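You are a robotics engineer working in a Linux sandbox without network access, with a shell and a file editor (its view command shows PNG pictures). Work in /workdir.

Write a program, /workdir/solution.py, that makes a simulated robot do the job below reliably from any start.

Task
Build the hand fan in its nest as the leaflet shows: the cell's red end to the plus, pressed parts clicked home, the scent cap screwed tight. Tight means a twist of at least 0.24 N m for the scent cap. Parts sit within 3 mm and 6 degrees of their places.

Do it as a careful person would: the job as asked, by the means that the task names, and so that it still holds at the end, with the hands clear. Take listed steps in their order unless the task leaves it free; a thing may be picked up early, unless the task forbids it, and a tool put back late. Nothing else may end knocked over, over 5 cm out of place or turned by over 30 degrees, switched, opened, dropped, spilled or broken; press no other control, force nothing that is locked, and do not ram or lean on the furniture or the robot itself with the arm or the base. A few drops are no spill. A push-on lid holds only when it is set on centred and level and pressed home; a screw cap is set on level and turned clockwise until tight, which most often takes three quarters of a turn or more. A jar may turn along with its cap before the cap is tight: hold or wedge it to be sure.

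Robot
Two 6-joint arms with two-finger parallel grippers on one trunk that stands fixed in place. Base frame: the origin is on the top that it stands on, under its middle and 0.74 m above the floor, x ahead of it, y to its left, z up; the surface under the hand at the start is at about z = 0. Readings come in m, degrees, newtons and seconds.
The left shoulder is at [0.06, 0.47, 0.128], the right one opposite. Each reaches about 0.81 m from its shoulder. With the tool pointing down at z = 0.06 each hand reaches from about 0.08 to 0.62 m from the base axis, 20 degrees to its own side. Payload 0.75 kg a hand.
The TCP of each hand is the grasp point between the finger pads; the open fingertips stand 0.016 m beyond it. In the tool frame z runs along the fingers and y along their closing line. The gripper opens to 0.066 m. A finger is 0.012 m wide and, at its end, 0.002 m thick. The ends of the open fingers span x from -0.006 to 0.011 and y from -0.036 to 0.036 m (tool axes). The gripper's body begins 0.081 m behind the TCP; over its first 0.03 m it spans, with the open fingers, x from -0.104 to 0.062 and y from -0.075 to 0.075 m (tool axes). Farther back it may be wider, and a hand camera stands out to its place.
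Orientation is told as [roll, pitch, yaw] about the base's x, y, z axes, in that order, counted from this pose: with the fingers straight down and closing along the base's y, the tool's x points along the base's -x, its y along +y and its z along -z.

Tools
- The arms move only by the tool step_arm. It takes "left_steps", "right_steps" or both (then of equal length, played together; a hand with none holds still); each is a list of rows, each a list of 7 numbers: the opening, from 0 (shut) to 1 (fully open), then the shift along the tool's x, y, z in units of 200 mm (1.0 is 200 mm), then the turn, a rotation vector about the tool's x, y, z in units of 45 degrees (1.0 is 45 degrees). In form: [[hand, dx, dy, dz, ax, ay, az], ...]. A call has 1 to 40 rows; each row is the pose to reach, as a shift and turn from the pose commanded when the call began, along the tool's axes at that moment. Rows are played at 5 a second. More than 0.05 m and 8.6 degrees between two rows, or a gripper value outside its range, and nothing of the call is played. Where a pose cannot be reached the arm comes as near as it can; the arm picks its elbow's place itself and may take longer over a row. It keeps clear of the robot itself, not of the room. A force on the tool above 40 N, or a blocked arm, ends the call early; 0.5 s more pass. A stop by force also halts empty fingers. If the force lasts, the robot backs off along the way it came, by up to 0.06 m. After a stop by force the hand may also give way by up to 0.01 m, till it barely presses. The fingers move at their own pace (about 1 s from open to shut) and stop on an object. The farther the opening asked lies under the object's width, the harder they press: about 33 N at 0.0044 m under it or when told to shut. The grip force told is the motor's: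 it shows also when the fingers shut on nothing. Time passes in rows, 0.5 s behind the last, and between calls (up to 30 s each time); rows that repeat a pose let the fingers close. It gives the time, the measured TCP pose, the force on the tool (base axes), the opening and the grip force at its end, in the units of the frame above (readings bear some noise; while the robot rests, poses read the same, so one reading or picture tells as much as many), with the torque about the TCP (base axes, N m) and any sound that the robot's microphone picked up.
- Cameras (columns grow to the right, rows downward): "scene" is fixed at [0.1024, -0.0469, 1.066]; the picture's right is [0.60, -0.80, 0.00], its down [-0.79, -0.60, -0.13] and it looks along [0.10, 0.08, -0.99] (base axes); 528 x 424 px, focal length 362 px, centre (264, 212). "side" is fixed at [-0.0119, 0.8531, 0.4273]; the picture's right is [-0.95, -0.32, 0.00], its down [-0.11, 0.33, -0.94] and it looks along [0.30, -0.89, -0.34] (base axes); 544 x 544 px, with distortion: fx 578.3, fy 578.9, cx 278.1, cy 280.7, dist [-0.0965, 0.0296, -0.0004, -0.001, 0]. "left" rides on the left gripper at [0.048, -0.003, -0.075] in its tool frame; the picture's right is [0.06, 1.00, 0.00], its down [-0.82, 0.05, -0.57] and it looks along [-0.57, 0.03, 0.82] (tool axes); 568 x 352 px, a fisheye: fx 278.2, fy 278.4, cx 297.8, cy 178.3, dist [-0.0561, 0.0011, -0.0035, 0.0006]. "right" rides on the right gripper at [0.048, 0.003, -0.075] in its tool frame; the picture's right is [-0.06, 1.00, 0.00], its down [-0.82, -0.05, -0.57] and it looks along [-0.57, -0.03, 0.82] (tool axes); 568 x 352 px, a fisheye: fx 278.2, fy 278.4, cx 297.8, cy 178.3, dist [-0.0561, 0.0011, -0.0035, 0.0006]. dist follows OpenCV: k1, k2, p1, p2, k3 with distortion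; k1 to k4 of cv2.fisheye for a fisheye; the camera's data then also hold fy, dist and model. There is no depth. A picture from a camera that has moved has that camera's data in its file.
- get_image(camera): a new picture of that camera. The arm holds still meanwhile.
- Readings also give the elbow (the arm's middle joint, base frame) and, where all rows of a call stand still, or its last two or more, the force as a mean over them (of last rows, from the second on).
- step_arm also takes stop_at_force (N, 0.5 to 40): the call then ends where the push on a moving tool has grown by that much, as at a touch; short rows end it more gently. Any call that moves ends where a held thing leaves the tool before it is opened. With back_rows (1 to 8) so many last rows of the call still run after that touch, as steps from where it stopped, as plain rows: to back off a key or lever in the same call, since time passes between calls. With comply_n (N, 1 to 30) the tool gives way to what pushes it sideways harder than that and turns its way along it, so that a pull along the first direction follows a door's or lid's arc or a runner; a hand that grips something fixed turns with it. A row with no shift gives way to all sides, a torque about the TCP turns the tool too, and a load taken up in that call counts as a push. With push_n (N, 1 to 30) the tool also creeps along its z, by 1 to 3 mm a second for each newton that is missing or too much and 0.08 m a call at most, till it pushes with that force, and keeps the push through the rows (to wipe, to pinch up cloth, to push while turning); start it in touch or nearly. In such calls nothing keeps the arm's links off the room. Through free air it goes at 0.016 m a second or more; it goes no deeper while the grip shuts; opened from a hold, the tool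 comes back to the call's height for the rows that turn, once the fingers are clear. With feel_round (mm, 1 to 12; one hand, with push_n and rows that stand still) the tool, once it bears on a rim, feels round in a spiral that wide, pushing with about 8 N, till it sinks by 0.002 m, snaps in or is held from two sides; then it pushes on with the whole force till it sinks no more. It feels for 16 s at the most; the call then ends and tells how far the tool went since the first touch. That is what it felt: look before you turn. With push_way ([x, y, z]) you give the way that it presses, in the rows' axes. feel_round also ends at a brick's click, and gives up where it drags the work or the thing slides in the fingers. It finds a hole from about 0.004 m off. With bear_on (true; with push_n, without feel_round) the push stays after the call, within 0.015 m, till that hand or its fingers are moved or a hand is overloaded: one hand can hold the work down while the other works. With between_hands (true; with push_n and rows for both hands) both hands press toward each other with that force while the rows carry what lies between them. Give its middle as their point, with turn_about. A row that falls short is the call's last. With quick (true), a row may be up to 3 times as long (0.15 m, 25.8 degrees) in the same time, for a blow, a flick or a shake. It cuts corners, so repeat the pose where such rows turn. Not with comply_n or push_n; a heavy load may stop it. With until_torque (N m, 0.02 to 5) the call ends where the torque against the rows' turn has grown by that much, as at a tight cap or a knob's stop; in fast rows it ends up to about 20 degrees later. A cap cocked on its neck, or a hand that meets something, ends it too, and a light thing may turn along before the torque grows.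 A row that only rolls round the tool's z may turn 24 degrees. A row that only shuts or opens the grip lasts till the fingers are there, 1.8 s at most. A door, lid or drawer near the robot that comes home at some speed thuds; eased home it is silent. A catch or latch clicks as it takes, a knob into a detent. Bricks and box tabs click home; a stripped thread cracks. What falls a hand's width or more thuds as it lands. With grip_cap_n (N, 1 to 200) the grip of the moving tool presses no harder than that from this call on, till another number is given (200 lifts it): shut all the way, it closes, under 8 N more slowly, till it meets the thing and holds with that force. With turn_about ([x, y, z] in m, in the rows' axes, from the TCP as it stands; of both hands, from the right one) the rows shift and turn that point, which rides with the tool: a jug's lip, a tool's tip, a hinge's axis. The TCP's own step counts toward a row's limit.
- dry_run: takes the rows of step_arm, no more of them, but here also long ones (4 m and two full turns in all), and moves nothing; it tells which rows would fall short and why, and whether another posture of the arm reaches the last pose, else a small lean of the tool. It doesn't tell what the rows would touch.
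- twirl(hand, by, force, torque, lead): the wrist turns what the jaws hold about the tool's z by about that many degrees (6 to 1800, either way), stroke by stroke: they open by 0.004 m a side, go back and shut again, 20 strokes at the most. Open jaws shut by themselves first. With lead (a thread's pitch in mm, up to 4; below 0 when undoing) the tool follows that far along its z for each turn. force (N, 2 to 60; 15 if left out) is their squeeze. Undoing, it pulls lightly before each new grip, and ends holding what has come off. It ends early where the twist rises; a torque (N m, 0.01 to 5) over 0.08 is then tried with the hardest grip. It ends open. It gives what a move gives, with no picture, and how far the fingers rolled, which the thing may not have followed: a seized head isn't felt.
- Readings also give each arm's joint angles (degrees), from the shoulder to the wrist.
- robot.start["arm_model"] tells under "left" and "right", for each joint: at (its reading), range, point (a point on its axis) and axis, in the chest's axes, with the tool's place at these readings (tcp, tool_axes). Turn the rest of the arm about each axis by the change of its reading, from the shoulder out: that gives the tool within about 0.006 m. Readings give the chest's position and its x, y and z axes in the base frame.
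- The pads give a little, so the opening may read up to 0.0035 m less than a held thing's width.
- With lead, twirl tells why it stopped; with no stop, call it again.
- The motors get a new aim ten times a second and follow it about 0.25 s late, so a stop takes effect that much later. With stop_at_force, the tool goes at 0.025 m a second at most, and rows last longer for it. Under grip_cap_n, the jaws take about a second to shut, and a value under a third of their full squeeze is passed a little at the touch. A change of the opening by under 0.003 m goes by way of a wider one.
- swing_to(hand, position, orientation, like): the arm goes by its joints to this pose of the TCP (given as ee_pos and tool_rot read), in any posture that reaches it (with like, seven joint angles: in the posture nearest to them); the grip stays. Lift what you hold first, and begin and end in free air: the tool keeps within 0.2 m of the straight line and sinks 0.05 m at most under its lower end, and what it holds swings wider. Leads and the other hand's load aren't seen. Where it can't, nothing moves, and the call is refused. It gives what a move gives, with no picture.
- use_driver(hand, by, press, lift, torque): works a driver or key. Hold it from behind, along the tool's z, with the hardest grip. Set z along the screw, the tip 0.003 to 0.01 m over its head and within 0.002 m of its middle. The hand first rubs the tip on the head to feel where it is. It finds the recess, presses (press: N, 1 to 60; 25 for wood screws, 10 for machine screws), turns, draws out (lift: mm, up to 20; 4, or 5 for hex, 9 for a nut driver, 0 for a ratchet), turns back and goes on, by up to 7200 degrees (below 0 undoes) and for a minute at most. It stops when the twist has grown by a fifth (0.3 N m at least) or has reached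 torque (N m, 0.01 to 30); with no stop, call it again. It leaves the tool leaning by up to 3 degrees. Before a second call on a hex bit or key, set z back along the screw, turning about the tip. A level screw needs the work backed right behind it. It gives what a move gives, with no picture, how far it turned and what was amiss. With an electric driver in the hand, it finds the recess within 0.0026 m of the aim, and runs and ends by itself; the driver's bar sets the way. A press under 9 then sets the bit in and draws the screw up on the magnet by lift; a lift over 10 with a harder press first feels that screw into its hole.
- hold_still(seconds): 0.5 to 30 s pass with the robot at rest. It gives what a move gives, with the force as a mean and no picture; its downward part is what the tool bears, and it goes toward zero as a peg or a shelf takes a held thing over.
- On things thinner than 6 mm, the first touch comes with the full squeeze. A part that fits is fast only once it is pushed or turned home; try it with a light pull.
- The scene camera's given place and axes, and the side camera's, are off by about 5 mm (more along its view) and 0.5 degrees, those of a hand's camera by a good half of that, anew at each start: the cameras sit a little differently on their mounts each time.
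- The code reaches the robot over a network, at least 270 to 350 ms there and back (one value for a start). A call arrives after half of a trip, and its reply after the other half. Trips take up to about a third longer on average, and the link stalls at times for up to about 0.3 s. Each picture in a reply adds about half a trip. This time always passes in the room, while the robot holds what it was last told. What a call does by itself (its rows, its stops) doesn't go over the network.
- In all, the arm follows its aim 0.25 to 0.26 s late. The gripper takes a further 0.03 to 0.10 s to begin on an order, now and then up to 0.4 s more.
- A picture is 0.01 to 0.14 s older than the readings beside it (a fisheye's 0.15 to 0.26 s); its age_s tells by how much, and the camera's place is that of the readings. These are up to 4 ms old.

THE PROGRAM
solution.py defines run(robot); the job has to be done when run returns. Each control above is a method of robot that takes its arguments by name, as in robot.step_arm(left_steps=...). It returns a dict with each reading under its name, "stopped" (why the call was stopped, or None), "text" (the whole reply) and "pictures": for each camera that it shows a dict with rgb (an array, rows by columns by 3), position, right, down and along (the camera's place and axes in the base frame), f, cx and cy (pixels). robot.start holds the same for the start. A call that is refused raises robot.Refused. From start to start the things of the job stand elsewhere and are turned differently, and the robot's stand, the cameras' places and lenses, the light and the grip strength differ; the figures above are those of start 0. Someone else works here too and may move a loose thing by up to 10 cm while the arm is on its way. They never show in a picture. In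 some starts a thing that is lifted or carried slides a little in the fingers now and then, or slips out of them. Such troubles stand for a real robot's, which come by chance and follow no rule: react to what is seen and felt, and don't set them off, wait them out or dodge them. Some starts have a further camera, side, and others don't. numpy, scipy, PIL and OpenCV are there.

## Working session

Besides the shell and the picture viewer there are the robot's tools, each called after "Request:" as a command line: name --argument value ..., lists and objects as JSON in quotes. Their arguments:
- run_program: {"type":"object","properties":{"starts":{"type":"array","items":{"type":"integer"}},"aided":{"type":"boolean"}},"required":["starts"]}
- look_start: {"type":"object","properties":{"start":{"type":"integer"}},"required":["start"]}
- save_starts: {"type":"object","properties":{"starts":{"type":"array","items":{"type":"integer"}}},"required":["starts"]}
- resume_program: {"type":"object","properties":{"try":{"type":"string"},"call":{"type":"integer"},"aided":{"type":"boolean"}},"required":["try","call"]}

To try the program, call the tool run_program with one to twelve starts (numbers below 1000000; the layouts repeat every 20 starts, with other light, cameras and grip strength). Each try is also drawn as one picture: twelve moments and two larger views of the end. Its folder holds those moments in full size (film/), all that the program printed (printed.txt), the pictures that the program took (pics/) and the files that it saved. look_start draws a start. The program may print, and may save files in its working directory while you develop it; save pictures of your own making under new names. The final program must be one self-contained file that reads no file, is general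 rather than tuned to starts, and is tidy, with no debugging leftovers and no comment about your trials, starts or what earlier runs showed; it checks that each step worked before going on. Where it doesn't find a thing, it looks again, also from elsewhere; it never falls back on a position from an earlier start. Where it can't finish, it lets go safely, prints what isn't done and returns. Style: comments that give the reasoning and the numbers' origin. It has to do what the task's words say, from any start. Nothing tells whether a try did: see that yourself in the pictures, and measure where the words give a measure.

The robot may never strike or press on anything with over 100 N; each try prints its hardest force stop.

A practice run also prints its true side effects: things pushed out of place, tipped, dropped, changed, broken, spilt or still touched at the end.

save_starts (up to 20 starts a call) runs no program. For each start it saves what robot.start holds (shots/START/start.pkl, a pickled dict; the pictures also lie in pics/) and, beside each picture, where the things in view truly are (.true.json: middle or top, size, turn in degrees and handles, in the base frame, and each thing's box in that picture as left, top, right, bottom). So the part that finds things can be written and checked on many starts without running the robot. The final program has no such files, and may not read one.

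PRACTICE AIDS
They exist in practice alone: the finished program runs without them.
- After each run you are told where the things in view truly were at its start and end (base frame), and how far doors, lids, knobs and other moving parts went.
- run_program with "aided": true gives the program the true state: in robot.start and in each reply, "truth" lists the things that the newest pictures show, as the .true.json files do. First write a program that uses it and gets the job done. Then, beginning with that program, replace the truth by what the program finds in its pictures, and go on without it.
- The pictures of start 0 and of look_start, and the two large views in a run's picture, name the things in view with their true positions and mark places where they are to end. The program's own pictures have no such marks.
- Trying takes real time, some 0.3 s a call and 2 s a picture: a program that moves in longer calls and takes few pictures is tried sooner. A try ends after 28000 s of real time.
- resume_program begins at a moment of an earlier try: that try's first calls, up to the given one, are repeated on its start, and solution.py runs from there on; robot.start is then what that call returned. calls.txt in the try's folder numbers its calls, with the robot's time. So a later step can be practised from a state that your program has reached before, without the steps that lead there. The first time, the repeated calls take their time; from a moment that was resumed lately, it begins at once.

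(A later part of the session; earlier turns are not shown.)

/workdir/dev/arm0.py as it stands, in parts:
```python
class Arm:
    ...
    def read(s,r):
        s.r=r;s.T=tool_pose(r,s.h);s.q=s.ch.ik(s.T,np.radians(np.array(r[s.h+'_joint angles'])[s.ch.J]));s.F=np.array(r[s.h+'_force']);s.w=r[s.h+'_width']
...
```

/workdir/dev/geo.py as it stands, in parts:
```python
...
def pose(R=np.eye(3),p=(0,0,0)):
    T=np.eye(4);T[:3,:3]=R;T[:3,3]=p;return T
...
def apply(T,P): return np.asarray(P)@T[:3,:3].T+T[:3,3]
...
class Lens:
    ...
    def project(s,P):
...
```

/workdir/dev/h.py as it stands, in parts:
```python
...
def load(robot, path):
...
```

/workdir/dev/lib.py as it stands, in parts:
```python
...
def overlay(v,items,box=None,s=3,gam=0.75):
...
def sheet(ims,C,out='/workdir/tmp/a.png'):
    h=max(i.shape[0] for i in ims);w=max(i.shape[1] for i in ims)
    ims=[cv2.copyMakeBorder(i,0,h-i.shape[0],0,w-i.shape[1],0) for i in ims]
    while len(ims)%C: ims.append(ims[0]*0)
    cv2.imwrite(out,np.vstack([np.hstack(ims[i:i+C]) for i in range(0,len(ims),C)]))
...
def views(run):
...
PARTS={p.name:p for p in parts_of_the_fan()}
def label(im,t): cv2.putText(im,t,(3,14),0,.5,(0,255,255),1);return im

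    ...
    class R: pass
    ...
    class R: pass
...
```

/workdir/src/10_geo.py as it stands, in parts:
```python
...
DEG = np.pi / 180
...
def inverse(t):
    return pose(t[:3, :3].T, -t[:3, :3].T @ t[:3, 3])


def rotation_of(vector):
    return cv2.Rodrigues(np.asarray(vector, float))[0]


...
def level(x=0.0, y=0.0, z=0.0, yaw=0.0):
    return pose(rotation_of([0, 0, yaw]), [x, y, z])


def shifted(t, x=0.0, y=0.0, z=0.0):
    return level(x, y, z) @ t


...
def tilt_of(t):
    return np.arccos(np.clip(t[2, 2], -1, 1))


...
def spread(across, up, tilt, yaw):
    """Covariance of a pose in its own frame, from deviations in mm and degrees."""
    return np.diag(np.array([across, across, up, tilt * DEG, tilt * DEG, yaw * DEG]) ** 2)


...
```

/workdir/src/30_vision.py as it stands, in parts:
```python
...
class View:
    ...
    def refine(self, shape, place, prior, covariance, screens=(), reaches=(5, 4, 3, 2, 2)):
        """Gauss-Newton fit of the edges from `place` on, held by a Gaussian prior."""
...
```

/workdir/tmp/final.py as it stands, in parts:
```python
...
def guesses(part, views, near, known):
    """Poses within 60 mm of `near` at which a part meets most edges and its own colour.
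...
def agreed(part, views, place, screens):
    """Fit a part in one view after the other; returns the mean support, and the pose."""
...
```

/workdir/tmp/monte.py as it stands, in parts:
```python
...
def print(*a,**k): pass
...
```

```bash
cd /workdir; cat runs/060_start133/notes.txt | sed 's/  */ /g' | head -60
```

```text
r rest [ 0. 0. -0.01 0. 0.06 0. ] [-0.11 -0.11 0.01] [-0.92 -1.51 -0.91]
r rest [ 0. -0. -0.02 0. 0.06 0. ] [-0.11 -0.11 0.1 ] [-0.72 -1.16 -0.9 ]
r rest [ 0. -0.01 -0.02 0. 0.07 0. ] [-0.11 -0.11 0.2 ] [-0.32 -0.85 -0.99]
r rest [ 0.01 -0.01 -0.04 0. 0.07 0. ] [-0.11 -0.01 0.3 ] [-0.73 -0.96 -0.61]
r rest [ 0. -0.02 -0.05 -0. 0.06 -0. ] [-0.01 -0.01 0.4 ] [-0.6 -0.72 -1.21]
r rest [ 0. -0.03 -0.05 -0. 0.07 -0. ] [-0.01 -0.01 0.5 ] [ 0.42 0.11 -0.16]
r hold [ 0. -0.01 -0.09 -0.01 0.07 0. ] [0.11 0.11 0.6 ] [ 0.45 0.24 -0.2 ]
r hold [ 0. -0.02 -0.1 -0.01 0.08 0. ] [0.12 0.11 0.7 ] [ 0.36 0.37 -0.2 ]
r hold [ 0.01 -0.01 -0.11 -0.01 0.07 0. ] [0.11 0.21 0.7 ] [ 0.28 0.25 -0.2 ]
r open [ 0. -0.01 -0.12 -0.01 0.07 -0. ] [0.21 0.21 0.8 ] [ 0.33 0.07 -0.08]
r shut [ 0. -0.02 -0.12 -0.01 0.07 -0. ] [0.22 0.21 0.9 ] [ 0.14 0.14 -0.48]
r open [ 0.02 -0.03 -0.13 -0.06 0.08 0.01] [0.23 0.21 1. ] [ 0.42 0.48 -0.6 ]
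r shut [ 0.02 -0.02 -0.13 -0.07 -0.06 0.02] [0.56 0.64 1. ] [1.34 1.24 0.31]
r open [ 0.02 -0.02 -0.1 -0.07 -0.12 0.02] [0.67 0.65 0.9 ] [1.54 1.6 0.65]
r shut [-0.01 -0.05 -0.16 0.1 0.3 0.03] [-0.42 -0.08 1.21] [-2.72 -3.43 -0.84]
r open [-0. -0.05 -0.17 0.1 0.2 0.03] [-0.2 0.24 1.3 ] [1.4 1.54 0.65]
r shut [ 0. -0.04 -0.17 0.2 0.29 0.02] [-0.74 0.24 1.21] [0.73 0.55 0.24]
r open [ 0. -0.07 -0.12 0.19 0.16 0.02] [-0.52 0.45 1.3 ] [1.67 1.38 0.64]
r shut [ 0. -0.07 -0.12 0.14 0.15 0.03] [-0.41 0.34 1.2 ] [1.22 1.73 0.46]
r open [ 0.01 -0.07 -0.09 0.14 0.1 0.03] [-0.41 0.45 1.1 ] [0.53 0.99 0.19]
r shut [-0.01 -0.07 -0.08 0.3 0.2 -0. ] [-0.96 0.37 1. ] [0.76 0.85 0.27]
r rest [-0.01 -0.07 -0.08 0.3 0.2 -0. ] [-0.96 0.37 1. ] [1.31 1.82 0.34]
r rest [ 0.01 -0.07 -0.08 0.25 0.2 0.01] [-0.94 0.36 1. ] [-0.66 -0.42 -0.34]
r rest [ 0.01 -0.07 -0.08 0.25 0.2 0.01] [-0.94 0.36 1. ] [-0.35 -0.24 -0.14]
r long [ 0.02 -0.08 -0.08 0.21 0.21 0.02] [-0.93 0.34 1.1 ] [-0.24 -0.26 0.04]
r long [ 0.01 -0.07 -0.09 0.2 0.2 0.02] [-0.84 0.34 1.1 ] [-0.34 -0.37 -0.26]
r long [ 0.02 -0.07 -0.11 0.21 0.2 0.02] [-0.84 0.44 1.2 ] [-0.31 -0.38 -0.13]
l rest [-0. 0. -0.02 -0. -0. -0. ] [ 0.1 -0.1 0.1] [ 0.5 -0.62 -0.39]
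l rest [-0.02 0. -0.02 0.04 -0.01 -0.02] [ 0.09 -0.11 0.1 ] [ 0.1 -0.9 -0.56]
l rest [-0.01 -0. -0.03 0.04 -0.01 -0.01] [ 0.09 -0.21 0.2 ] [ 0.27 -0.47 -0.61]
l rest [-0.01 -0.03 -0. 0.03 -0.06 -0.01] [ 0.1 -0.22 0.31] [ 0.24 -0.78 -0.65]
l rest [-0. -0.02 -0.05 0.03 -0.02 -0.01] [ 0.11 -0.33 0.41] [ 0.33 -0.6 -0.39]
l rest [-0. -0.02 -0.05 0.03 -0.02 -0.01] [ 0.11 -0.33 0.41] [ 0.22 -0.76 -0.24]
l hold [-0. -0.02 -0.07 0.03 -0.02 -0.01] [ 0.21 -0.43 0.61] [ 0.4 -0.85 -0.24]
l hold [-0. -0.05 -0.08 0.03 -0. -0.01] [ 0.21 -0.43 0.9 ] [ 0.38 -0.51 -0.15]
l hold [ 0.01 -0.06 -0.08 0.02 -0.03 -0. ] [ 0.22 -0.55 1.01] [ 0.44 -0.69 -0.07]
l open [ 0.02 -0.05 -0.04 0.13 -0.47 0.03] [ 0.57 -2.06 1. ] [ 2.73 -4.21 0.48]
l shut [ 0.02 -0.08 0.01 0.13 -0.49 0.03] [ 0.46 -1.95 0.99] [ 1.26 -1.98 -0.1 ]
l open [ 0.02 -0.09 0. 0.13 -0.49 0.03] [ 0.46 -1.96 1.09] [ 0.79 -1.33 -0.58]
l shut [ 0.02 -0.09 0. 0.13 -0.49 0.03] [ 0.46 -1.96 1.09] [ 0.85 -1.41 -0.56]
l open [ 0.02 -0.09 -0.02 0.13 -0.43 0.03] [ 0.46 -1.85 1.2 ] [ 1. -1.41 -0.32]
l shut [ 0.02 -0.1 -0. 0.13 -0.45 0.03] [ 0.45 -1.84 1.21] [ 0.84 -1.36 -0.51]
l open [ 0.01 -0.11 0.01 0.13 -0.44 0.02] [ 0.45 -1.74 1.21] [ 1.3 -1.92 0.46]
l shut [ 0.02 -0.12 0.02 0.13 -0.44 0.03] [ 0.35 -1.74 1.21] [ 1.08 -1.6 -0.23]
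l open [ 0.02 -0.13 0.03 0.13 -0.43 0.03] [ 0.35 -1.64 1.21] [ 1.52 -2.12 0.4 ]
l shut [ 0.02 -0.13 0.03 0.13 -0.43 0.03] [ 0.35 -1.64 1.21] [ 1.09 -1.62 -0.13]
l open [ 0.02 -0.13 0.03 0.13 -0.43 0.03] [ 0.35 -1.64 1.21] [ 1.48 -2.16 0.59]
l shut [ 0.02 -0.16 0.08 0.13 -0.45 0.03] [ 0.25 -1.54 1.2 ] [ 1.09 -1.8 -0.18]
l rest [ 0.02 -0.17 0.08 0.13 -0.45 0.03] [ 0.25 -1.54 1.3 ] [ 0.67 -1.48 -0.24]
l rest [ 0.02 -0.17 0.08 0.13 -0.45 0.03] [ 0.25 -1.54 1.3 ] [ 1.07 -1.12 -0.08]
l rest [ 0.02 -0.17 0.08 0.13 -0.45 0.03] [ 0.25 -1.54 1.3 ] [ 0.89 -1.05 -0.05]
l long [-0.01 -0.18 0.04 0.12 -0.44 0.02] [ 0.55 -1.54 1.6 ] [ 0.67 -1.05 -0.42]
l long [-0.01 -0.19 0.04 0.12 -0.44 0.02] [ 0.55 -1.54 1.69] [ 0.62 -0.99 -0.43]
l long [-0.01 -0.21 0.05 0.12 -0.45 0.01] [ 0.55 -1.54 1.8 ] [ 0.65 -0.83 -0.45]
cpu 5.860366765999999
```

```bash
cd /workdir; cat > tmp/v2.py <<'EOF'
exec(open('/workdir/dev/lib.py').read())
V=views('058_start133'); key=PARTS['power key']; ims=[]
for i,v in enumerate(V):
    if 'key' in v.name and len(ims)<30:
        pl=v.place if v.place is not None else inverse(v.camera)@v.expected
        c=v.lens.project(pl[:3,3] if v.place is None else apply(pl,(0,0,6)))
        ims.append(label(overlay(v,[(key.shape,pl)] if v.place is not None else [],(c,40),200),f'{i} {v.name[:5]}'))
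sheet(ims,6)
EOF
python3 tmp/v2.py
```

```text
(no output)
```

View /workdir/tmp/a.png

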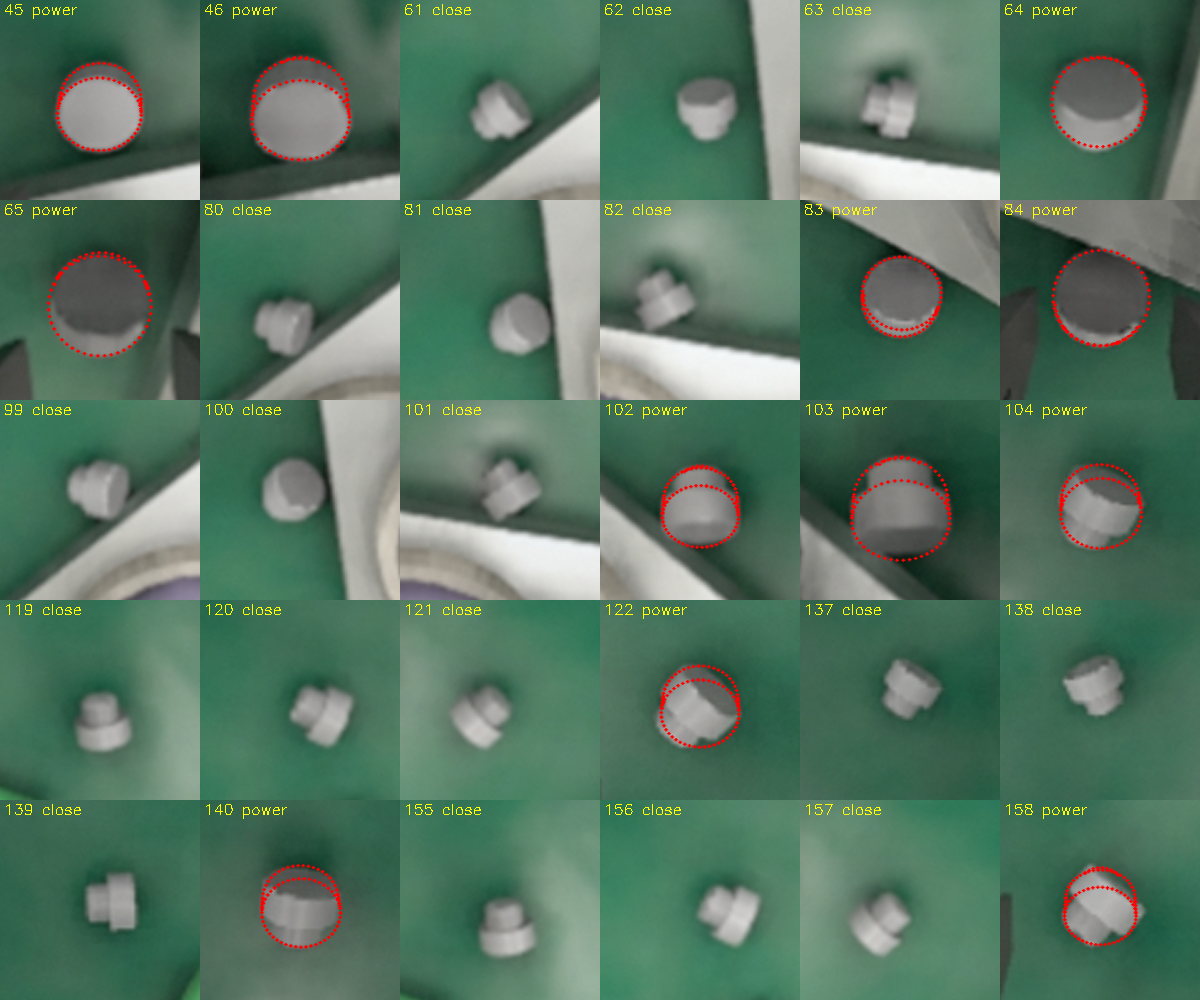

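```bash
cd /workdir; python3 -c "
import json,glob
d=json.load(open(glob.glob('shots/0/pics/*scene*.true.json')[0])); d=d['things'] if isinstance(d,dict) else d
for t in d: print(t['name'],t['size'],t['centre'][2])"; cat > tmp/v3.py <<'EOF'
exec(open('/workdir/dev/lib.py').read())
V=views('058_start133'); key=PARTS['power key']; ims=[]
G=[[V[j] for j in range(i,i+3)] for i in range(1,len(V)-2) if V[i].name.startswith('close') and not V[i-1].name.startswith('close')]
pickle.dump([[dict(rgb=v.rgb,lens=v.lens.__dict__,usable=np.packbits(v.usable),camera=v.camera,expected=v.expected,name=v.name,fitted=v.fitted,truth=[]) for v in g] for g in G],open('/workdir/tmp/key_side.pkl','wb'))
for vs in G[:6]:
    near=vs[0].expected[:3,3]; R=[]
    for tilt in (62,90):
        for way in range(0,360,20):
            att=pose(rotation_of(tilt*DEG*np.array([np.cos(way*DEG),np.sin(way*DEG),0])))@level(*-key.middle)
            pl=shifted(att,*near[:2],7.5); F=[]
            for v in vs:
                back=inverse(v.camera)
                F.append(max((v.refine(key.shape,back@shifted(pl,x,y),back@shifted(pl,x,y),spread(3,3,5,5)) for x in (-6,-2,2,6) for y in (-6,-2,2,6)),key=lambda f:f.support))
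            R.append((np.mean([f.support for f in F]),tilt,way,F))
    R.sort(key=lambda r:-r[0]); s,tilt,way,F=R[0]
    print([(round(r[0],2),r[1],r[2]) for r in R[:4]],[apply(v.camera@f.place,key.middle).round(1) for v,f in zip(vs,F)],'agreed %.2f'%agreed(key,vs,vs[0].camera@F[0].place,[])[0])
    print('   guesses',[round(tilt_of(g)/DEG) for g in guesses(key,vs,near,[])])
    ims+=[label(overlay(v,[(key.shape,f.place)],None,200),'%.2f'%f.support) for v,f in zip(vs,F)]
sheet(ims,6)
EOF
python3 tmp/v3.py
```

```text
front shell [0.07, 0.175, 0.034] 0.017
power key [0.015, 0.015, 0.013] 0.006
speed board [0.03, 0.028, 0.027] 0.014
scent pad [0.017, 0.017, 0.01] 0.005
motor [0.024, 0.024, 0.027] 0.014
five-blade impeller [0.057, 0.057, 0.016] 0.008
short cell [0.018, 0.05, 0.018] 0.009
handle cover [0.042, 0.102, 0.019] 0.01
speed wheel [0.018, 0.018, 0.011] 0.006
back grille [0.07, 0.07, 0.029] 0.015
scent cap [0.03, 0.03, 0.013] 0.007
short cell rest [0.042, 0.04, 0.008] 0.004
three-blade propeller [0.109, 0.104, 0.02] 0.01
hand fan leaflet [0.42, 0.193, 0.265] 0.133
speed knob [0.022, 0.022, 0.014] 0.007
battery lid [0.08, 0.059, 0.019] 0.009
[(np.float64(0.85), 90, 280), (np.float64(0.83), 90, 260), (np.float64(0.73), 62, 280), (np.float64(0.68), 62, 260)] [array([427.1, -27.7,   9.1]), array([427.2, -27.3,   8.3]), array([427.5, -27.9,   8.1])] agreed 0.81
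   guesses [48, 48, 36, 24, 36, 12, 60, 24, 36, 24, 60, 48, 60, 0, 12, 48, 12, 12, 36, 48]
[(np.float64(0.83), 62, 240), (np.float64(0.78), 62, 220), (np.float64(0.63), 62, 0), (np.float64(0.6), 62, 300)] [array([435.3, -23.1,   7.4]), array([434.5, -23.2,   8.9]), array([435.3, -24.2,   8.3])] agreed 0.86
   guesses [36, 36, 36, 24, 36, 36, 24, 48, 24, 48, 36, 48, 36, 12, 48, 48, 48, 24, 48, 60]
[(np.float64(0.86), 62, 220), (np.float64(0.85), 62, 240), (np.float64(0.69), 90, 220), (np.float64(0.63), 62, 320)] [array([434.3, -24.9,   8.1]), array([433.7, -24.5,   8.5]), array([435.1, -25.6,   8.1])] agreed 0.82
   guesses [36, 24, 24, 12, 36, 36, 24, 36, 48, 12, 48, 0, 36, 48, 36, 24, 12, 36, 12, 48]
[(np.float64(0.76), 90, 180), (np.float64(0.74), 90, 160), (np.float64(0.6), 62, 180), (np.float64(0.58), 62, 160)] [array([201.6,   5.5,   6.2]), array([201.6,   5.6,   7.4]), array([201.2,   5.8,   5.5])] agreed 0.75
   guesses [24, 12, 24, 24, 36, 12, 36, 24, 36, 24, 24, 36, 36, 36, 0, 12, 12, 48, 36, 36]
[(np.float64(0.94), 90, 180), (np.float64(0.92), 90, 160), (np.float64(0.63), 62, 180), (np.float64(0.61), 62, 160)] [array([201.5,   5.2,   6.9]), array([202.2,   5.5,   7.3]), array([200.8,   4.4,   9.2])] agreed 0.93
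   guesses [36, 36, 24, 24, 36, 36, 12, 48, 36, 24, 24, 24, 12, 24, 48, 48, 48, 0, 12, 12]
[(np.float64(0.69), 90, 160), (np.float64(0.68), 90, 180), (np.float64(0.57), 62, 180), (np.float64(0.54), 62, 240)] [array([201.8,   4.9,   6.9]), array([201.7,   5.6,   6.8]), array([201.9,   5.6,   7. ])] agreed 0.71
   guesses [24, 24, 36, 24, 12, 24, 36, 24, 12, 36, 24, 36, 36, 36, 12, 0, 48, 48, 48, 48]
```

View /workdir/tmp/a.png

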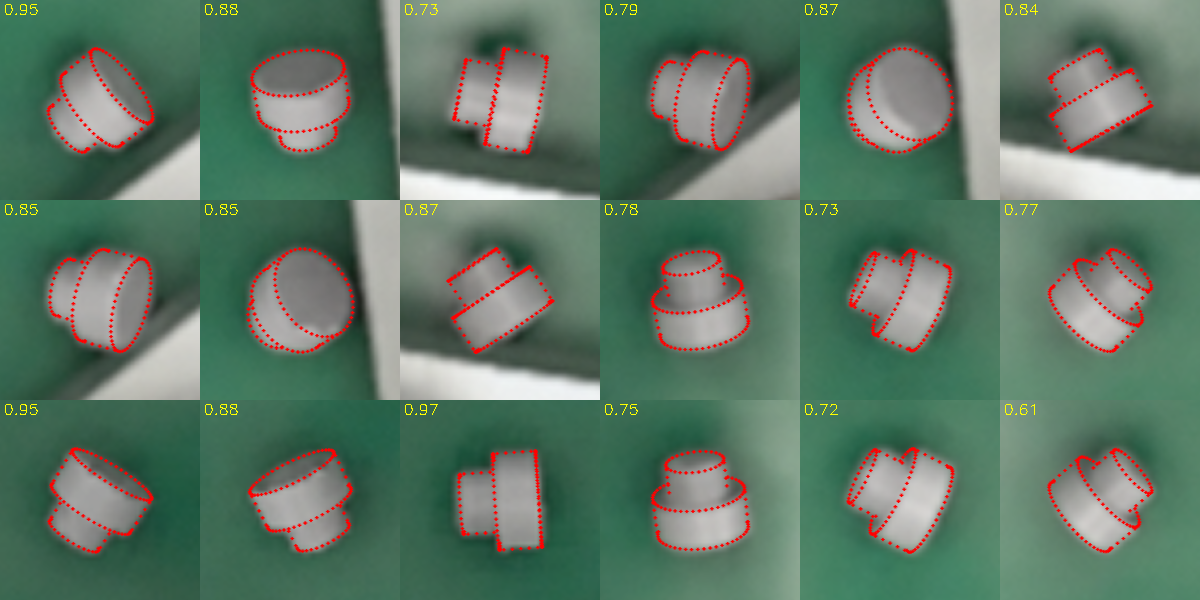

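```bash
cd /workdir; ls; wc -l src/*; ls runs | tail -15; cat dev/ed.py; cat dev/mk.py; cat dev/final.py
```

```text
dev
pics
runs
shots
solution.py
src
start0
tmp
    10 src/00_doc.txt
    98 src/10_geo.py
   140 src/20_shape.py
   117 src/25_parts.py
    83 src/27_catalogue.py
   162 src/30_vision.py
   289 src/40_arm.py
    96 src/50_hand.py
   247 src/60_site.py
   219 src/65_survey.py
   127 src/67_stray.py
   455 src/70_handling.py
   172 src/75_cap.py
    89 src/80_job.py
  2304 total
057_start131
058_start132
058_start133
058_start134
058_start135
058_start136
058_start137
058_start138
058_start139
058_start140
058_start141
058_start142
058_start143
059_start133
060_start133
def edit(p,pairs):
    p='/workdir/src/'+p; s=open(p).read()
    for a,b in pairs:
        assert s.count(a)==1,(p,a,s.count(a)); s=s.replace(a,b)
    open(p,'w').write(s)
import sys,glob
s=''.join(open(f).read() for f in sorted(glob.glob('/workdir/src/[1-8]*.py')))
s+=open('/workdir/dev/h.py').read()
s+=open(sys.argv[1]).read() if sys.argv[1:] else 'def main(robot): job(Counting(robot))\n'
open('/workdir/solution.py','w').write(s);compile(s,'s','exec')
import glob,re,subprocess,sys
s=open('/workdir/src/00_doc.txt').read()+''.join(open(f).read() for f in sorted(glob.glob('/workdir/src/[1-8]*.py')))
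s=''.join(l for l in s.splitlines(True) if not re.match(r'\s*(log|note|checkpoint|watch|trace)\(',l))
out=sys.argv[1] if sys.argv[1:] else '/workdir/solution.py'
open(out,'w').write(s.rstrip()+'\n'); compile(s,'s','exec')
assert not re.search(r'\b(log|note|checkpoint|watch|trace|truth)\(',re.sub(r'np\.log|def trace|\.trace','',s))
print(len(s.splitlines()),'lines; long:',[i+1 for i,l in enumerate(s.splitlines()) if len(l)>100])
```

```bash
cd /workdir; cat src/00_doc.txt src/10_geo.py src/20_shape.py src/25_parts.py src/27_catalogue.py
```

```text
"""Builds the hand fan in its nest, in the leaflet's order.

The hand cameras map the bench, and each part is measured by fitting a model of its edges to the
pictures. The motors' readings are some millimetres and degrees off, but a part in the fingers and
its seat are seen by the same camera in nearly the same posture, so that error cancels. Every step
is checked by sight, by the fingers' width or by the click; a step that fails is taken up again
after a fresh look at the bench.

Lengths are in mm, angles in radians, forces in N and twists in N m unless said otherwise.
"""
import itertools
import re
from functools import partial

import cv2
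import numpy as np
from scipy.optimize import least_squares
from scipy.sparse.csgraph import shortest_path
from scipy.spatial.transform import Rotation

DEG = np.pi / 180
DOWN = np.diag([-1.0, 1.0, -1.0])  # the tool's axes at orientation [0, 0, 0]


# --------------------------------------------------------------------------------------
# Rigid motions. A pose is a 4 x 4 matrix, a twist is [shift, rotation vector].
# --------------------------------------------------------------------------------------

def pose(rotation=np.eye(3), place=(0, 0, 0)):
    result = np.eye(4)
    result[:3, :3] = rotation
    result[:3, 3] = place
    return result


def inverse(t):
    return pose(t[:3, :3].T, -t[:3, :3].T @ t[:3, 3])


def rotation_of(vector):
    return cv2.Rodrigues(np.asarray(vector, float))[0]


def vector_of(rotation):
    return Rotation.from_matrix(rotation).as_rotvec()


def from_twist(twist):
    return pose(rotation_of(twist[3:]), twist[:3])


def to_twist(t):
    return np.r_[t[:3, 3], vector_of(t[:3, :3])]


def apply(t, points):
    return np.asarray(points, float) @ t[:3, :3].T + t[:3, 3]


def level(x=0.0, y=0.0, z=0.0, yaw=0.0):
    return pose(rotation_of([0, 0, yaw]), [x, y, z])


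def shifted(t, x=0.0, y=0.0, z=0.0):
    return level(x, y, z) @ t


def apart(one, other):
    return np.linalg.norm(one[:3, 3] - other[:3, 3])


def yaw_of(t):
    return np.arctan2(t[1, 0] - t[0, 1], t[0, 0] + t[1, 1])


def tilt_of(t):
    return np.arccos(np.clip(t[2, 2], -1, 1))


def wrapped(angle):
    return (angle + np.pi) % (2 * np.pi) - np.pi


def pointing(yaw, lean):
    """Tool rotation with the closing line level and the fingers leaning toward `yaw`."""
    return rotation_of([0, 0, yaw]) @ rotation_of([0, -lean, 0]) @ DOWN


def adjoint(t):
    """Matrix that carries a small twist from the frame t into t's parent frame."""
    rotation = t[:3, :3]
    lever = np.cross(t[:3, 3], rotation.T).T
    return np.block([[rotation, lever], [np.zeros((3, 3)), rotation]])


def spread(across, up, tilt, yaw):
    """Covariance of a pose in its own frame, from deviations in mm and degrees."""
    return np.diag(np.array([across, across, up, tilt * DEG, tilt * DEG, yaw * DEG]) ** 2)


def nearest_rotation(matrix):
    u, _, vt = np.linalg.svd(np.asarray(matrix, float))
    return u @ vt


def unit(vectors):
    return vectors / (np.linalg.norm(vectors, axis=-1, keepdims=True) + 1e-12)


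# --------------------------------------------------------------------------------------
# Shapes: the edges by which a thing is measured, and the solids that hide edges and
# that the hand must keep clear of.
# --------------------------------------------------------------------------------------

BRIM = 2  # sign of a top face's edge: brighter than the wall under it, where that is seen


class Shape:
    """Edges carry a sign: +1 where the face on their left is the brighter, 0 if unknown."""

    def __init__(self):
        self.edges = np.zeros((0, 7))  # point, direction, sign
        self.drums = []                # (frame, radius, z0, z1): outlines depend on the view
        self.solids = []               # (frame, kind, sizes)
        self.box_of = (0,)             # number of solids, and their bounds

    def curve(self, points, sign=0):
        points = np.asarray(points, float)
        middles = (points[1:] + points[:-1]) / 2
        rows = np.c_[middles, unit(np.diff(points, axis=0)), np.full(len(middles), sign)]
        self.edges = np.vstack([self.edges, rows])
        return self

    def line(self, a, b, sign=0, step=2.0):
        count = int(np.linalg.norm(np.subtract(b, a)) / step + 1.37)
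        return self.curve(np.linspace(a, b, count + 1), sign)

    def oblong(self, x0, x1, y0, y1, z, sign=0, step=2.0):
        corners = [(x0, y0, z), (x1, y0, z), (x1, y1, z), (x0, y1, z)]
        for a, b in zip(corners, corners[1:] + corners[:1]):
            self.line(a, b, sign, step)
        return self

    def ring(self, radius, z, sign=0, at=(0, 0), step=2.0, arc=(0, 360)):
        count = max(8, int(radius * (arc[1] - arc[0]) * DEG / step + 0.37))
        angles = (arc[0] + (arc[1] - arc[0]) * (np.arange(count) + 0.5) / count) * DEG
        c, s, zero = np.cos(angles), np.sin(angles), np.zeros(count)
        rows = np.c_[at[0] + radius * c, at[1] + radius * s, zero + z, -s, c, zero, zero + sign]
        self.edges = np.vstack([self.edges, rows])
        return self

    def box(self, x0, x1, y0, y1, z0, z1):
        low, high = np.minimum((x0, y0, z0), (x1, y1, z1)), np.maximum((x0, y0, z0), (x1, y1, z1))
        self.solids.append((np.eye(4), "box", (low, high)))
        return self

    def tube(self, inner, outer, z0, z1, at=(0, 0), outline=False):
        self.solids.append((level(*at), "tube", (inner, outer, z0, z1)))
        if outline:
            self.drums.append((level(*at), outer, z0, z1))
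        return self

    def lattice(self, outer, z0, z1):
        """Blades or spokes: they take up room but hide little."""
        self.solids.append((np.eye(4), "lattice", (0, outer, z0, z1)))
        return self

    def add(self, other, place=np.eye(4), edges=True):
        if edges:
            e = other.edges
            moved = np.c_[apply(place, e[:, :3]), e[:, 3:6] @ place[:3, :3].T, e[:, 6]]
            self.edges = np.vstack([self.edges, moved])
            self.drums += [(place @ frame, *rest) for frame, *rest in other.drums]
        self.solids += [(place @ frame, *rest) for frame, *rest in other.solids]
        return self

    def edges_from(self, eye):
        """All edges, with the two outlines of each drum as they appear from `eye`."""
        rows = [self.edges.copy()]
        sign, view = rows[0][:, 6], eye - self.edges[:, :3]
        wall_seen = sign * (view[:, 0] * self.edges[:, 4] - view[:, 1] * self.edges[:, 3]) > 0
        sign[:] = np.where(np.abs(sign) == BRIM, np.sign(sign) * wall_seen, sign)
        for frame, radius, z0, z1 in self.drums:
            x, y, _ = apply(inverse(frame), eye)
            half = np.arccos(min(1.0, radius / max(np.hypot(x, y), 1e-6)))
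            count = int((z1 - z0) / 1.5 + 1.37)
            heights = z0 + (z1 - z0) * (np.arange(count) + 0.5) / count
            for angle in np.arctan2(y, x) + np.array([half, -half]):
                points = np.c_[np.tile(radius * np.array([np.cos(angle), np.sin(angle)]),
                                       (count, 1)), heights]
                rows.append(np.c_[apply(frame, points), np.tile(frame[:3, 2], (count, 1)),
                                  np.zeros(count)])
        return np.vstack(rows)

    def hides(self, points, eye):
        """Which points lie behind a solid. Solids are shrunk so as not to hide their own edges."""
        hidden, skin = np.zeros(len(points), bool), 0.25
        for frame, kind, sizes in self.solids:
            if kind == "lattice":
                continue
            back = inverse(frame)
            start = apply(back, points)
            way = apply(back, eye) - start
            way[np.abs(way) < 1e-9] = 1e-9
            if kind == "box":
                a, b = (sizes[0] + skin - start) / way, (sizes[1] - skin - start) / way
                enter, leave = np.minimum(a, b).max(1), np.maximum(a, b).min(1)
                hidden |= np.maximum(enter, 0) < np.minimum(leave, 1)
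                continue
            inner, outer, z0, z1 = sizes
            a, b = (z0 + skin - start[:, 2]) / way[:, 2], (z1 - skin - start[:, 2]) / way[:, 2]
            speed = (way[:, :2] ** 2).sum(1)
            nearest = -(start[:, :2] * way[:, :2]).sum(1) / speed
            miss = ((start[:, :2] + nearest[:, None] * way[:, :2]) ** 2).sum(1)
            chord = np.sqrt(np.maximum((outer - skin) ** 2 - miss, 0) / speed)
            enter = np.maximum.reduce([np.minimum(a, b), nearest - chord, 0 * a])
            leave = np.minimum.reduce([np.maximum(a, b), nearest + chord, 0 * a + 1])
            bore = np.sqrt(np.maximum((inner + skin * (inner > 0)) ** 2 - miss, 0) / speed)
            hidden |= (enter < leave) & ((enter < nearest - bore) | (leave > nearest + bore))
        return hidden

    def bounds(self):
        """Opposite corners of a box around all solids."""
        if self.box_of[0] != len(self.solids):
            corners = []
            for frame, kind, sizes in self.solids:
                low, high = sizes if kind == "box" else ((-sizes[1], -sizes[1], sizes[2]),
                                                         (sizes[1], sizes[1], sizes[3]))
                corners += list(apply(frame, list(itertools.product(*zip(low, high)))))
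            self.box_of = len(self.solids), np.min(corners, 0), np.max(corners, 0)
        return self.box_of[1:]

    def distance(self, points):
        """Distance from each point to the nearest solid; below 0 inside one."""
        least = np.full(len(points), np.inf)
        for frame, kind, sizes in self.solids:
            p = apply(inverse(frame), points)
            if kind == "box":
                out = np.maximum(sizes[0] - p, p - sizes[1])
            else:
                inner, outer, z0, z1 = sizes
                r = np.hypot(p[:, 0], p[:, 1])
                out = np.c_[np.maximum(r - outer, inner - r if inner else -np.inf),
                            np.maximum(z0 - p[:, 2], p[:, 2] - z1)]
            least = np.minimum(least, np.linalg.norm(np.maximum(out, 0), axis=1)
                               + np.minimum(out.max(1), 0))
        return least


# The sizes below were measured in close-ups of the parts from several sides. Each part's
# origin is on the table under it; the shell's and the nest's is the middle of the head,
# with the handle along -x.

def nest_shape():
    plate = -150.8, 52.2, -52.2, 52.2
    s = Shape().oblong(*plate, 8.6, step=4).box(*plate, 0, 8.6)
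    s.ring(42.3, 17.3, step=3).ring(35.2, 17.3, step=3).tube(35.2, 42.3, 8.6, 17.3)
    s.box(-128.7, -108.4, -22, 22, 8.6, 23)
    for side in (1, -1):
        s.line((-128.7, side * 28.2, 32.2), (-108.4, side * 28.2, 32.2))
        s.box(-128.7, -108.4, side * 22, side * 28.2, 8.6, 32.2)
    for x in (-128.7, -108.4):
        s.line((x, -20, 23), (x, 20, 23))
    return s


def shell_shape():
    s = Shape().ring(35.1, 34, BRIM, arc=(-140, 140)).ring(31.95, 34, -1).ring(35.1, 1.4, step=3)
    s.tube(31.95, 35.1, 0, 34, outline=True).tube(0, 32, 0, 4)
    s.ring(16.65, 13, 1).ring(11.9, 13, -1).tube(12.3, 16.6, 4, 13)            # motor seat
    s.line((-37.5, 21, 34), (-37.5, -21, 34), 1).box(-37.5, -32, -21, 21, 14, 34)  # neck
    s.line((-140, 21, 30.2), (-140, -21, 30.2), BRIM)
    s.line((-137.7, 18.8, 30.2), (-137.7, -18.8, 30.2), -1)
    s.box(-140, -137.7, -21, 21, 17, 30.2).box(-140, -37.5, -19, 19, 14, 16.8)
    for side in (1, -1):
        s.line((-40, side * 21.1, 30.2), (-140, side * 21.1, 30.2), side * BRIM)
        s.line((-40, side * 18.8, 30.2), (-137.7, side * 18.8, 30.2), -side)
        s.line((-40, side * 21.1, 17.9), (-140, side * 21.1, 17.9), step=4)
        s.box(-140, -37.5, side * 18.8, side * 21.1, 17.9, 30.2)
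        s.tube(0, 2.8, 17, 25, at=(-47, side * 11)).tube(0, 1.5, 25, 31, at=(-47, side * 11))
        for x in (-126, -90):                                                  # cell cradles
            s.oblong(x, x + 4.2, *sorted((side * 9.65, side * 12.15)), 27.1, 1)
            s.box(x, x + 4.2, side * 9.65, side * 12.15, 17, 27.1)
    s.ring(8.55, 17.9, 1, at=(-56, 0)).ring(5.05, 17.9, -1, at=(-56, 0))        # key hole
    s.oblong(-70, -66.9, -13, 13, 25.05, 1).box(-70, -66.9, -13, 13, 17, 25)    # board rib
    for x0, x1 in ((-133.8, -132), (-80.9, -78.05)):                           # contacts
        s.oblong(x0, x1, -5.1, 5.1, 29.6).box(x0, x1, -5.1, 5.1, 17, 29.6)
    return s


def motor_shape():
    """Its bare side mirrors the bench, so only the dark foot and the top make edges."""
    s = Shape().ring(12, 15.4, BRIM, step=1.2).ring(12, 1, -1).tube(0, 12, 0, 15.4)
    s.ring(3.65, 16.6, step=1.2).tube(0, 3.65, 15.4, 16.6)
    return s.tube(0, 1.45, 16.6, 26.6, outline=True).ring(1.45, 26.6, 1)


def impeller_shape():
    s = Shape().ring(11.7, 15.6, BRIM, step=1.5).tube(0, 11.7, 0, 15.6).lattice(28.7, 2, 9.3)
    t = np.linspace(0, 1, 9)[:, None]
    parabola = np.hstack([(1 - t) * (1 - 2 * t), 4 * t * (1 - t), t * (2 * t - 1)])
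    # A blade's high edge, tip and low edge, each through three (radius, degrees, z) points.
    outline = ([(13, -1.1, 9.4), (19.4, 1.9, 9.3), (25.85, 12.5, 9.5)],
               [(25.85, 12.5, 9.5), (28.7, -15.6, 7.2), (26.15, -43.7, 2.5)],
               [(26.15, -43.7, 2.5), (19.6, -47.5, 2.5), (13, -49.6, 2.4)])
    for blade, points in itertools.product(range(5), outline):
        radius, angle, z = (parabola @ points).T
        angle = (angle + 72 * blade) * DEG
        s.curve(np.c_[radius * np.cos(angle), radius * np.sin(angle), z - 0.4], -1)
    return s


def key_shape():
    s = Shape().ring(7.5, 12, step=1).ring(7.5, 5.4, step=1).ring(4.7, 0, step=1)
    return s.tube(0, 7.5, 5.4, 12, outline=True).tube(0, 4.7, 0, 5.4, outline=True)


def board_shape():
    s = Shape().oblong(-14, 14, -15, 15, 1.65, BRIM, 1.5).oblong(-14, 14, -15, 15, 0, -1, 1.5)
    s.box(-14, 14, -15, 15, 0, 1.65)
    for y in (-11, 11):                                                        # pin holes
        s.oblong(7.2, 10.8, y - 1.8, y + 1.8, 1.65, -BRIM, 1.2)
    for sides, top, sign in (((-6.35, 6.35, -6.35, 6.35), 10.75, 1),           # pot
                             ((-13.2, -8.2, -12, -3), 4.55, 1),                # plug
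                             ((-12.85, -8.4, 3.8, 12.45), 3, 0)):              # chip
        s.oblong(*sides, top, sign, 1.3).box(*sides, 1.65, top)
    s.tube(0, 3.75, 10.75, 19.4, outline=True).tube(0, 2.7, 19.4, 26.1, outline=True)
    return s.ring(2.7, 26.1, 1, step=1.2)


def cell_shape():
    """The red end points along +x."""
    s = Shape().tube(0, 9.05, -24.7, 23.8, outline=True)
    for z in (-24.7, 15.8, 23.8):
        s.ring(9.05, z, step=1.2)
    return Shape().add(s, pose(rotation_of([0, 90 * DEG, 0]), [0, 0, 9]))


def cover_shape():
    s = Shape().oblong(-51, 51, -21, 21, 5.6, step=3).box(-51, 51, -21, 21, 5.6, 15.75)
    s.box(-49.9, 49.1, -18, 18, 15.75, 19.6).box(-48, 48, -18.5, 18.5, 0, 5.6)
    s.oblong(28.55, 37.35, -4.4, 4.4, 19.6, -BRIM, 1)
    for side, end in ((1, 49.1), (-1, -49.9)):
        s.line((51, side * 21, 15.75), (-51, side * 21, 15.75), side * BRIM, 3)
        s.line((end, -14, 19.6), (end, 14, 19.6), side * BRIM)
        s.line((side * 51, -18, 17.8), (side * 51, 18, 17.8), side * BRIM)
    return s


def grille_shape():
    s = Shape().ring(35.1, 16.1, BRIM).ring(30.05, 16.1, -1).ring(35.1, 6.1)
    s.tube(30.05, 35.1, 6.1, 16.1, outline=True).tube(29, 31.5, 0, 6.1).lattice(30, 12, 16)
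    s.ring(15.1, 24.6, 1).tube(0, 15.1, 14, 24.6, outline=True)
    return s.ring(11.55, 29.15, 1).ring(9.55, 29.15, -1).tube(9.55, 11.55, 24.6, 29.15)


def disc_shape(radius, low, high):
    """Both rims are rounded off; `low` and `high` are where the straight side ends."""
    s = Shape().ring(radius, high, BRIM, step=1.2).ring(radius, low, step=1.5)
    return s.tube(0, radius, 0, high, outline=True)


def cap_shape():
    """Like the motor's, its side is a mirror."""
    return Shape().ring(14.95, 12.2, BRIM, step=1.2).tube(0, 14.95, 0, 12.2)


def leaflet_shape():
    """A tent card, from the middle of its front foot; it leans back by 36 degrees."""
    return Shape().add(Shape().box(-2, 160, -212, 212, 0, 328), pose(rotation_of([0, 36 * DEG, 0])))


# Tints as View.tints gives them, read off the parts in pictures under various light.
GREY, LILAC, PINK, YELLOW = (0.66, 0.25), (0.72, 0.48), (1.17, 0.49), (0.72, -0.42)
GREEN, BLUE = (0.0, -0.2), (0.22, 0.66)
REDDER, BRIGHTER, DARKER = (1, 0, 0), (0, 0, 1), (0, 0, -1)


class Part:
    """A part of the fan: how it looks, where it is held, and where it goes."""

    def __init__(self, name, shape, tint, seat, entry, grip, width, face=None,
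                 turns=None, mark=None, looks=0, drop=-np.inf, length=None):
        self.name, self.shape, self.tint = name, shape, tint
        self.seat = level(seat[0], 0, seat[1])  # its pose in the shell's frame when it is home
        self.entry = entry                      # how far above the seat it first can touch
        self.grip = np.array([grip[0], 0, grip[1]])  # where the fingertips go
        self.width = self.breadth = width       # between the fingers: now, and as a rule
        self.length = length                    # of a roller, which can also be held by its ends
        self.face = face                        # the height at which to press a part that clicks
        self.clicks = face is not None
        self.drop = drop                        # from this far above its seat it is let slide in
        self.round = turns is None              # it may be held and seated at any turn
        self.turns = np.radians(range(0, 360, 20) if self.round else turns)  # with one outline
        self.grip_yaws = np.r_[self.turns, self.turns + np.pi / 2] if length else self.turns
        self.mark = mark                        # a spot whose tint tells its ends apart
        self.looks = looks if self.round else 1  # turns in a circle that look alike; 0 for any
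        self.place = None                       # where it lies, as far as that is known
        self.astray = False                     # it does not lie flat on the bench
        self.missed = None                      # where it was thought to be when a step failed
        self.origin = None                      # where it was last taken up from the bench
        self.inspected = False                  # the last try ended with a look at it in its seat
        self.fitted = False
        self.botched = []                       # tool poses from which taking it up has failed
        edges = shape.edges_from(np.array([1e3, 0, 0]))[:, :3]
        self.points = edges[::len(edges) // 80 + 1]
        self.top, self.middle = edges[:, 2].max(), np.mean(shape.bounds(), 0)
        self.radius = np.hypot(edges[:, 0], edges[:, 1]).max()

    def yaws(self, step):
        """The turns to try when looking for it."""
        return np.radians(np.arange(0, 360 / self.looks, step) if self.looks else [0])

    def laid_flat(self, place):
        """The pose upright on the bench with the same middle and turn."""
        turned = level(yaw=yaw_of(place))
        return shifted(turned, *(apply(place, self.middle) - apply(turned, self.middle))[:2])

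    def width_in(self, grasp):
        return self.length if self.length and abs(grasp[0, 1]) > 0.7 else self.breadth

    def grasp(self, yaw, lean):
        """The tool's pose in the part's frame. A leaning fingertip's corner dips by 5 mm sin."""
        rotation = pointing(yaw, lean)
        return pose(rotation, self.grip + (0, 0, 5 * abs(np.sin(lean))) - rotation @ FINGERTIP)


def parts_of_the_fan():
    """In the leaflet's order."""
    ends, sides = (0, 180), (0, 90, 180, 270)
    return [
        Part("front shell", shell_shape(), LILAC + (0.05,), (0, 0), 10, (-52, 20), 42, None, ends),
        Part("motor", motor_shape(), (0.7, 0.15, 0.55), (0, 6.4), 7, (0, 10), 24, 15.4),
        Part("five-blade impeller", impeller_shape(), GREY + (0.75,), (0, 24.5), 10, (0, 10), 23.4,
             15.6, looks=5, drop=5),
        Part("power key", key_shape(), GREY + (0.42,), (-56, 12), 7, (0, 9), 15),
        Part("speed board", board_shape(), BLUE + (-0.15,), (-56, 25), 6, (0, 6.2), 12.7, None,
             sides, ((-10.7, -7.5, 4.55), BRIGHTER)),
        Part("short cell", cell_shape(), GREEN + (0.5,), (-106, 19), 10, (0, 7), 18, 17,
             ends, ((20, 0, 18), REDDER), length=50),
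        Part("handle cover", cover_shape(), LILAC + (0.6,), (-89, 24.6), 6, (0, 8), 42, 19.6,
             ends, ((33, 0, 19.6), DARKER)),
        Part("speed wheel", disc_shape(9.05, 0.8, 10.5), PINK + (0.2,), (-56, 44.5), 7, (0, 4), 18,
             11.3),
        Part("back grille", grille_shape(), LILAC + (0.15,), (0, 28), 6, (0, 18), 30, 24.6),
        Part("scent pad", disc_shape(8.5, 0.75, 9.25), YELLOW + (0.7,), (0, 52.5), 5, (0, 5.5), 17),
        Part("scent cap", cap_shape(), GREY + (0.7,), (0, 52.6), 9, (0, 5), 30),
    ]
```

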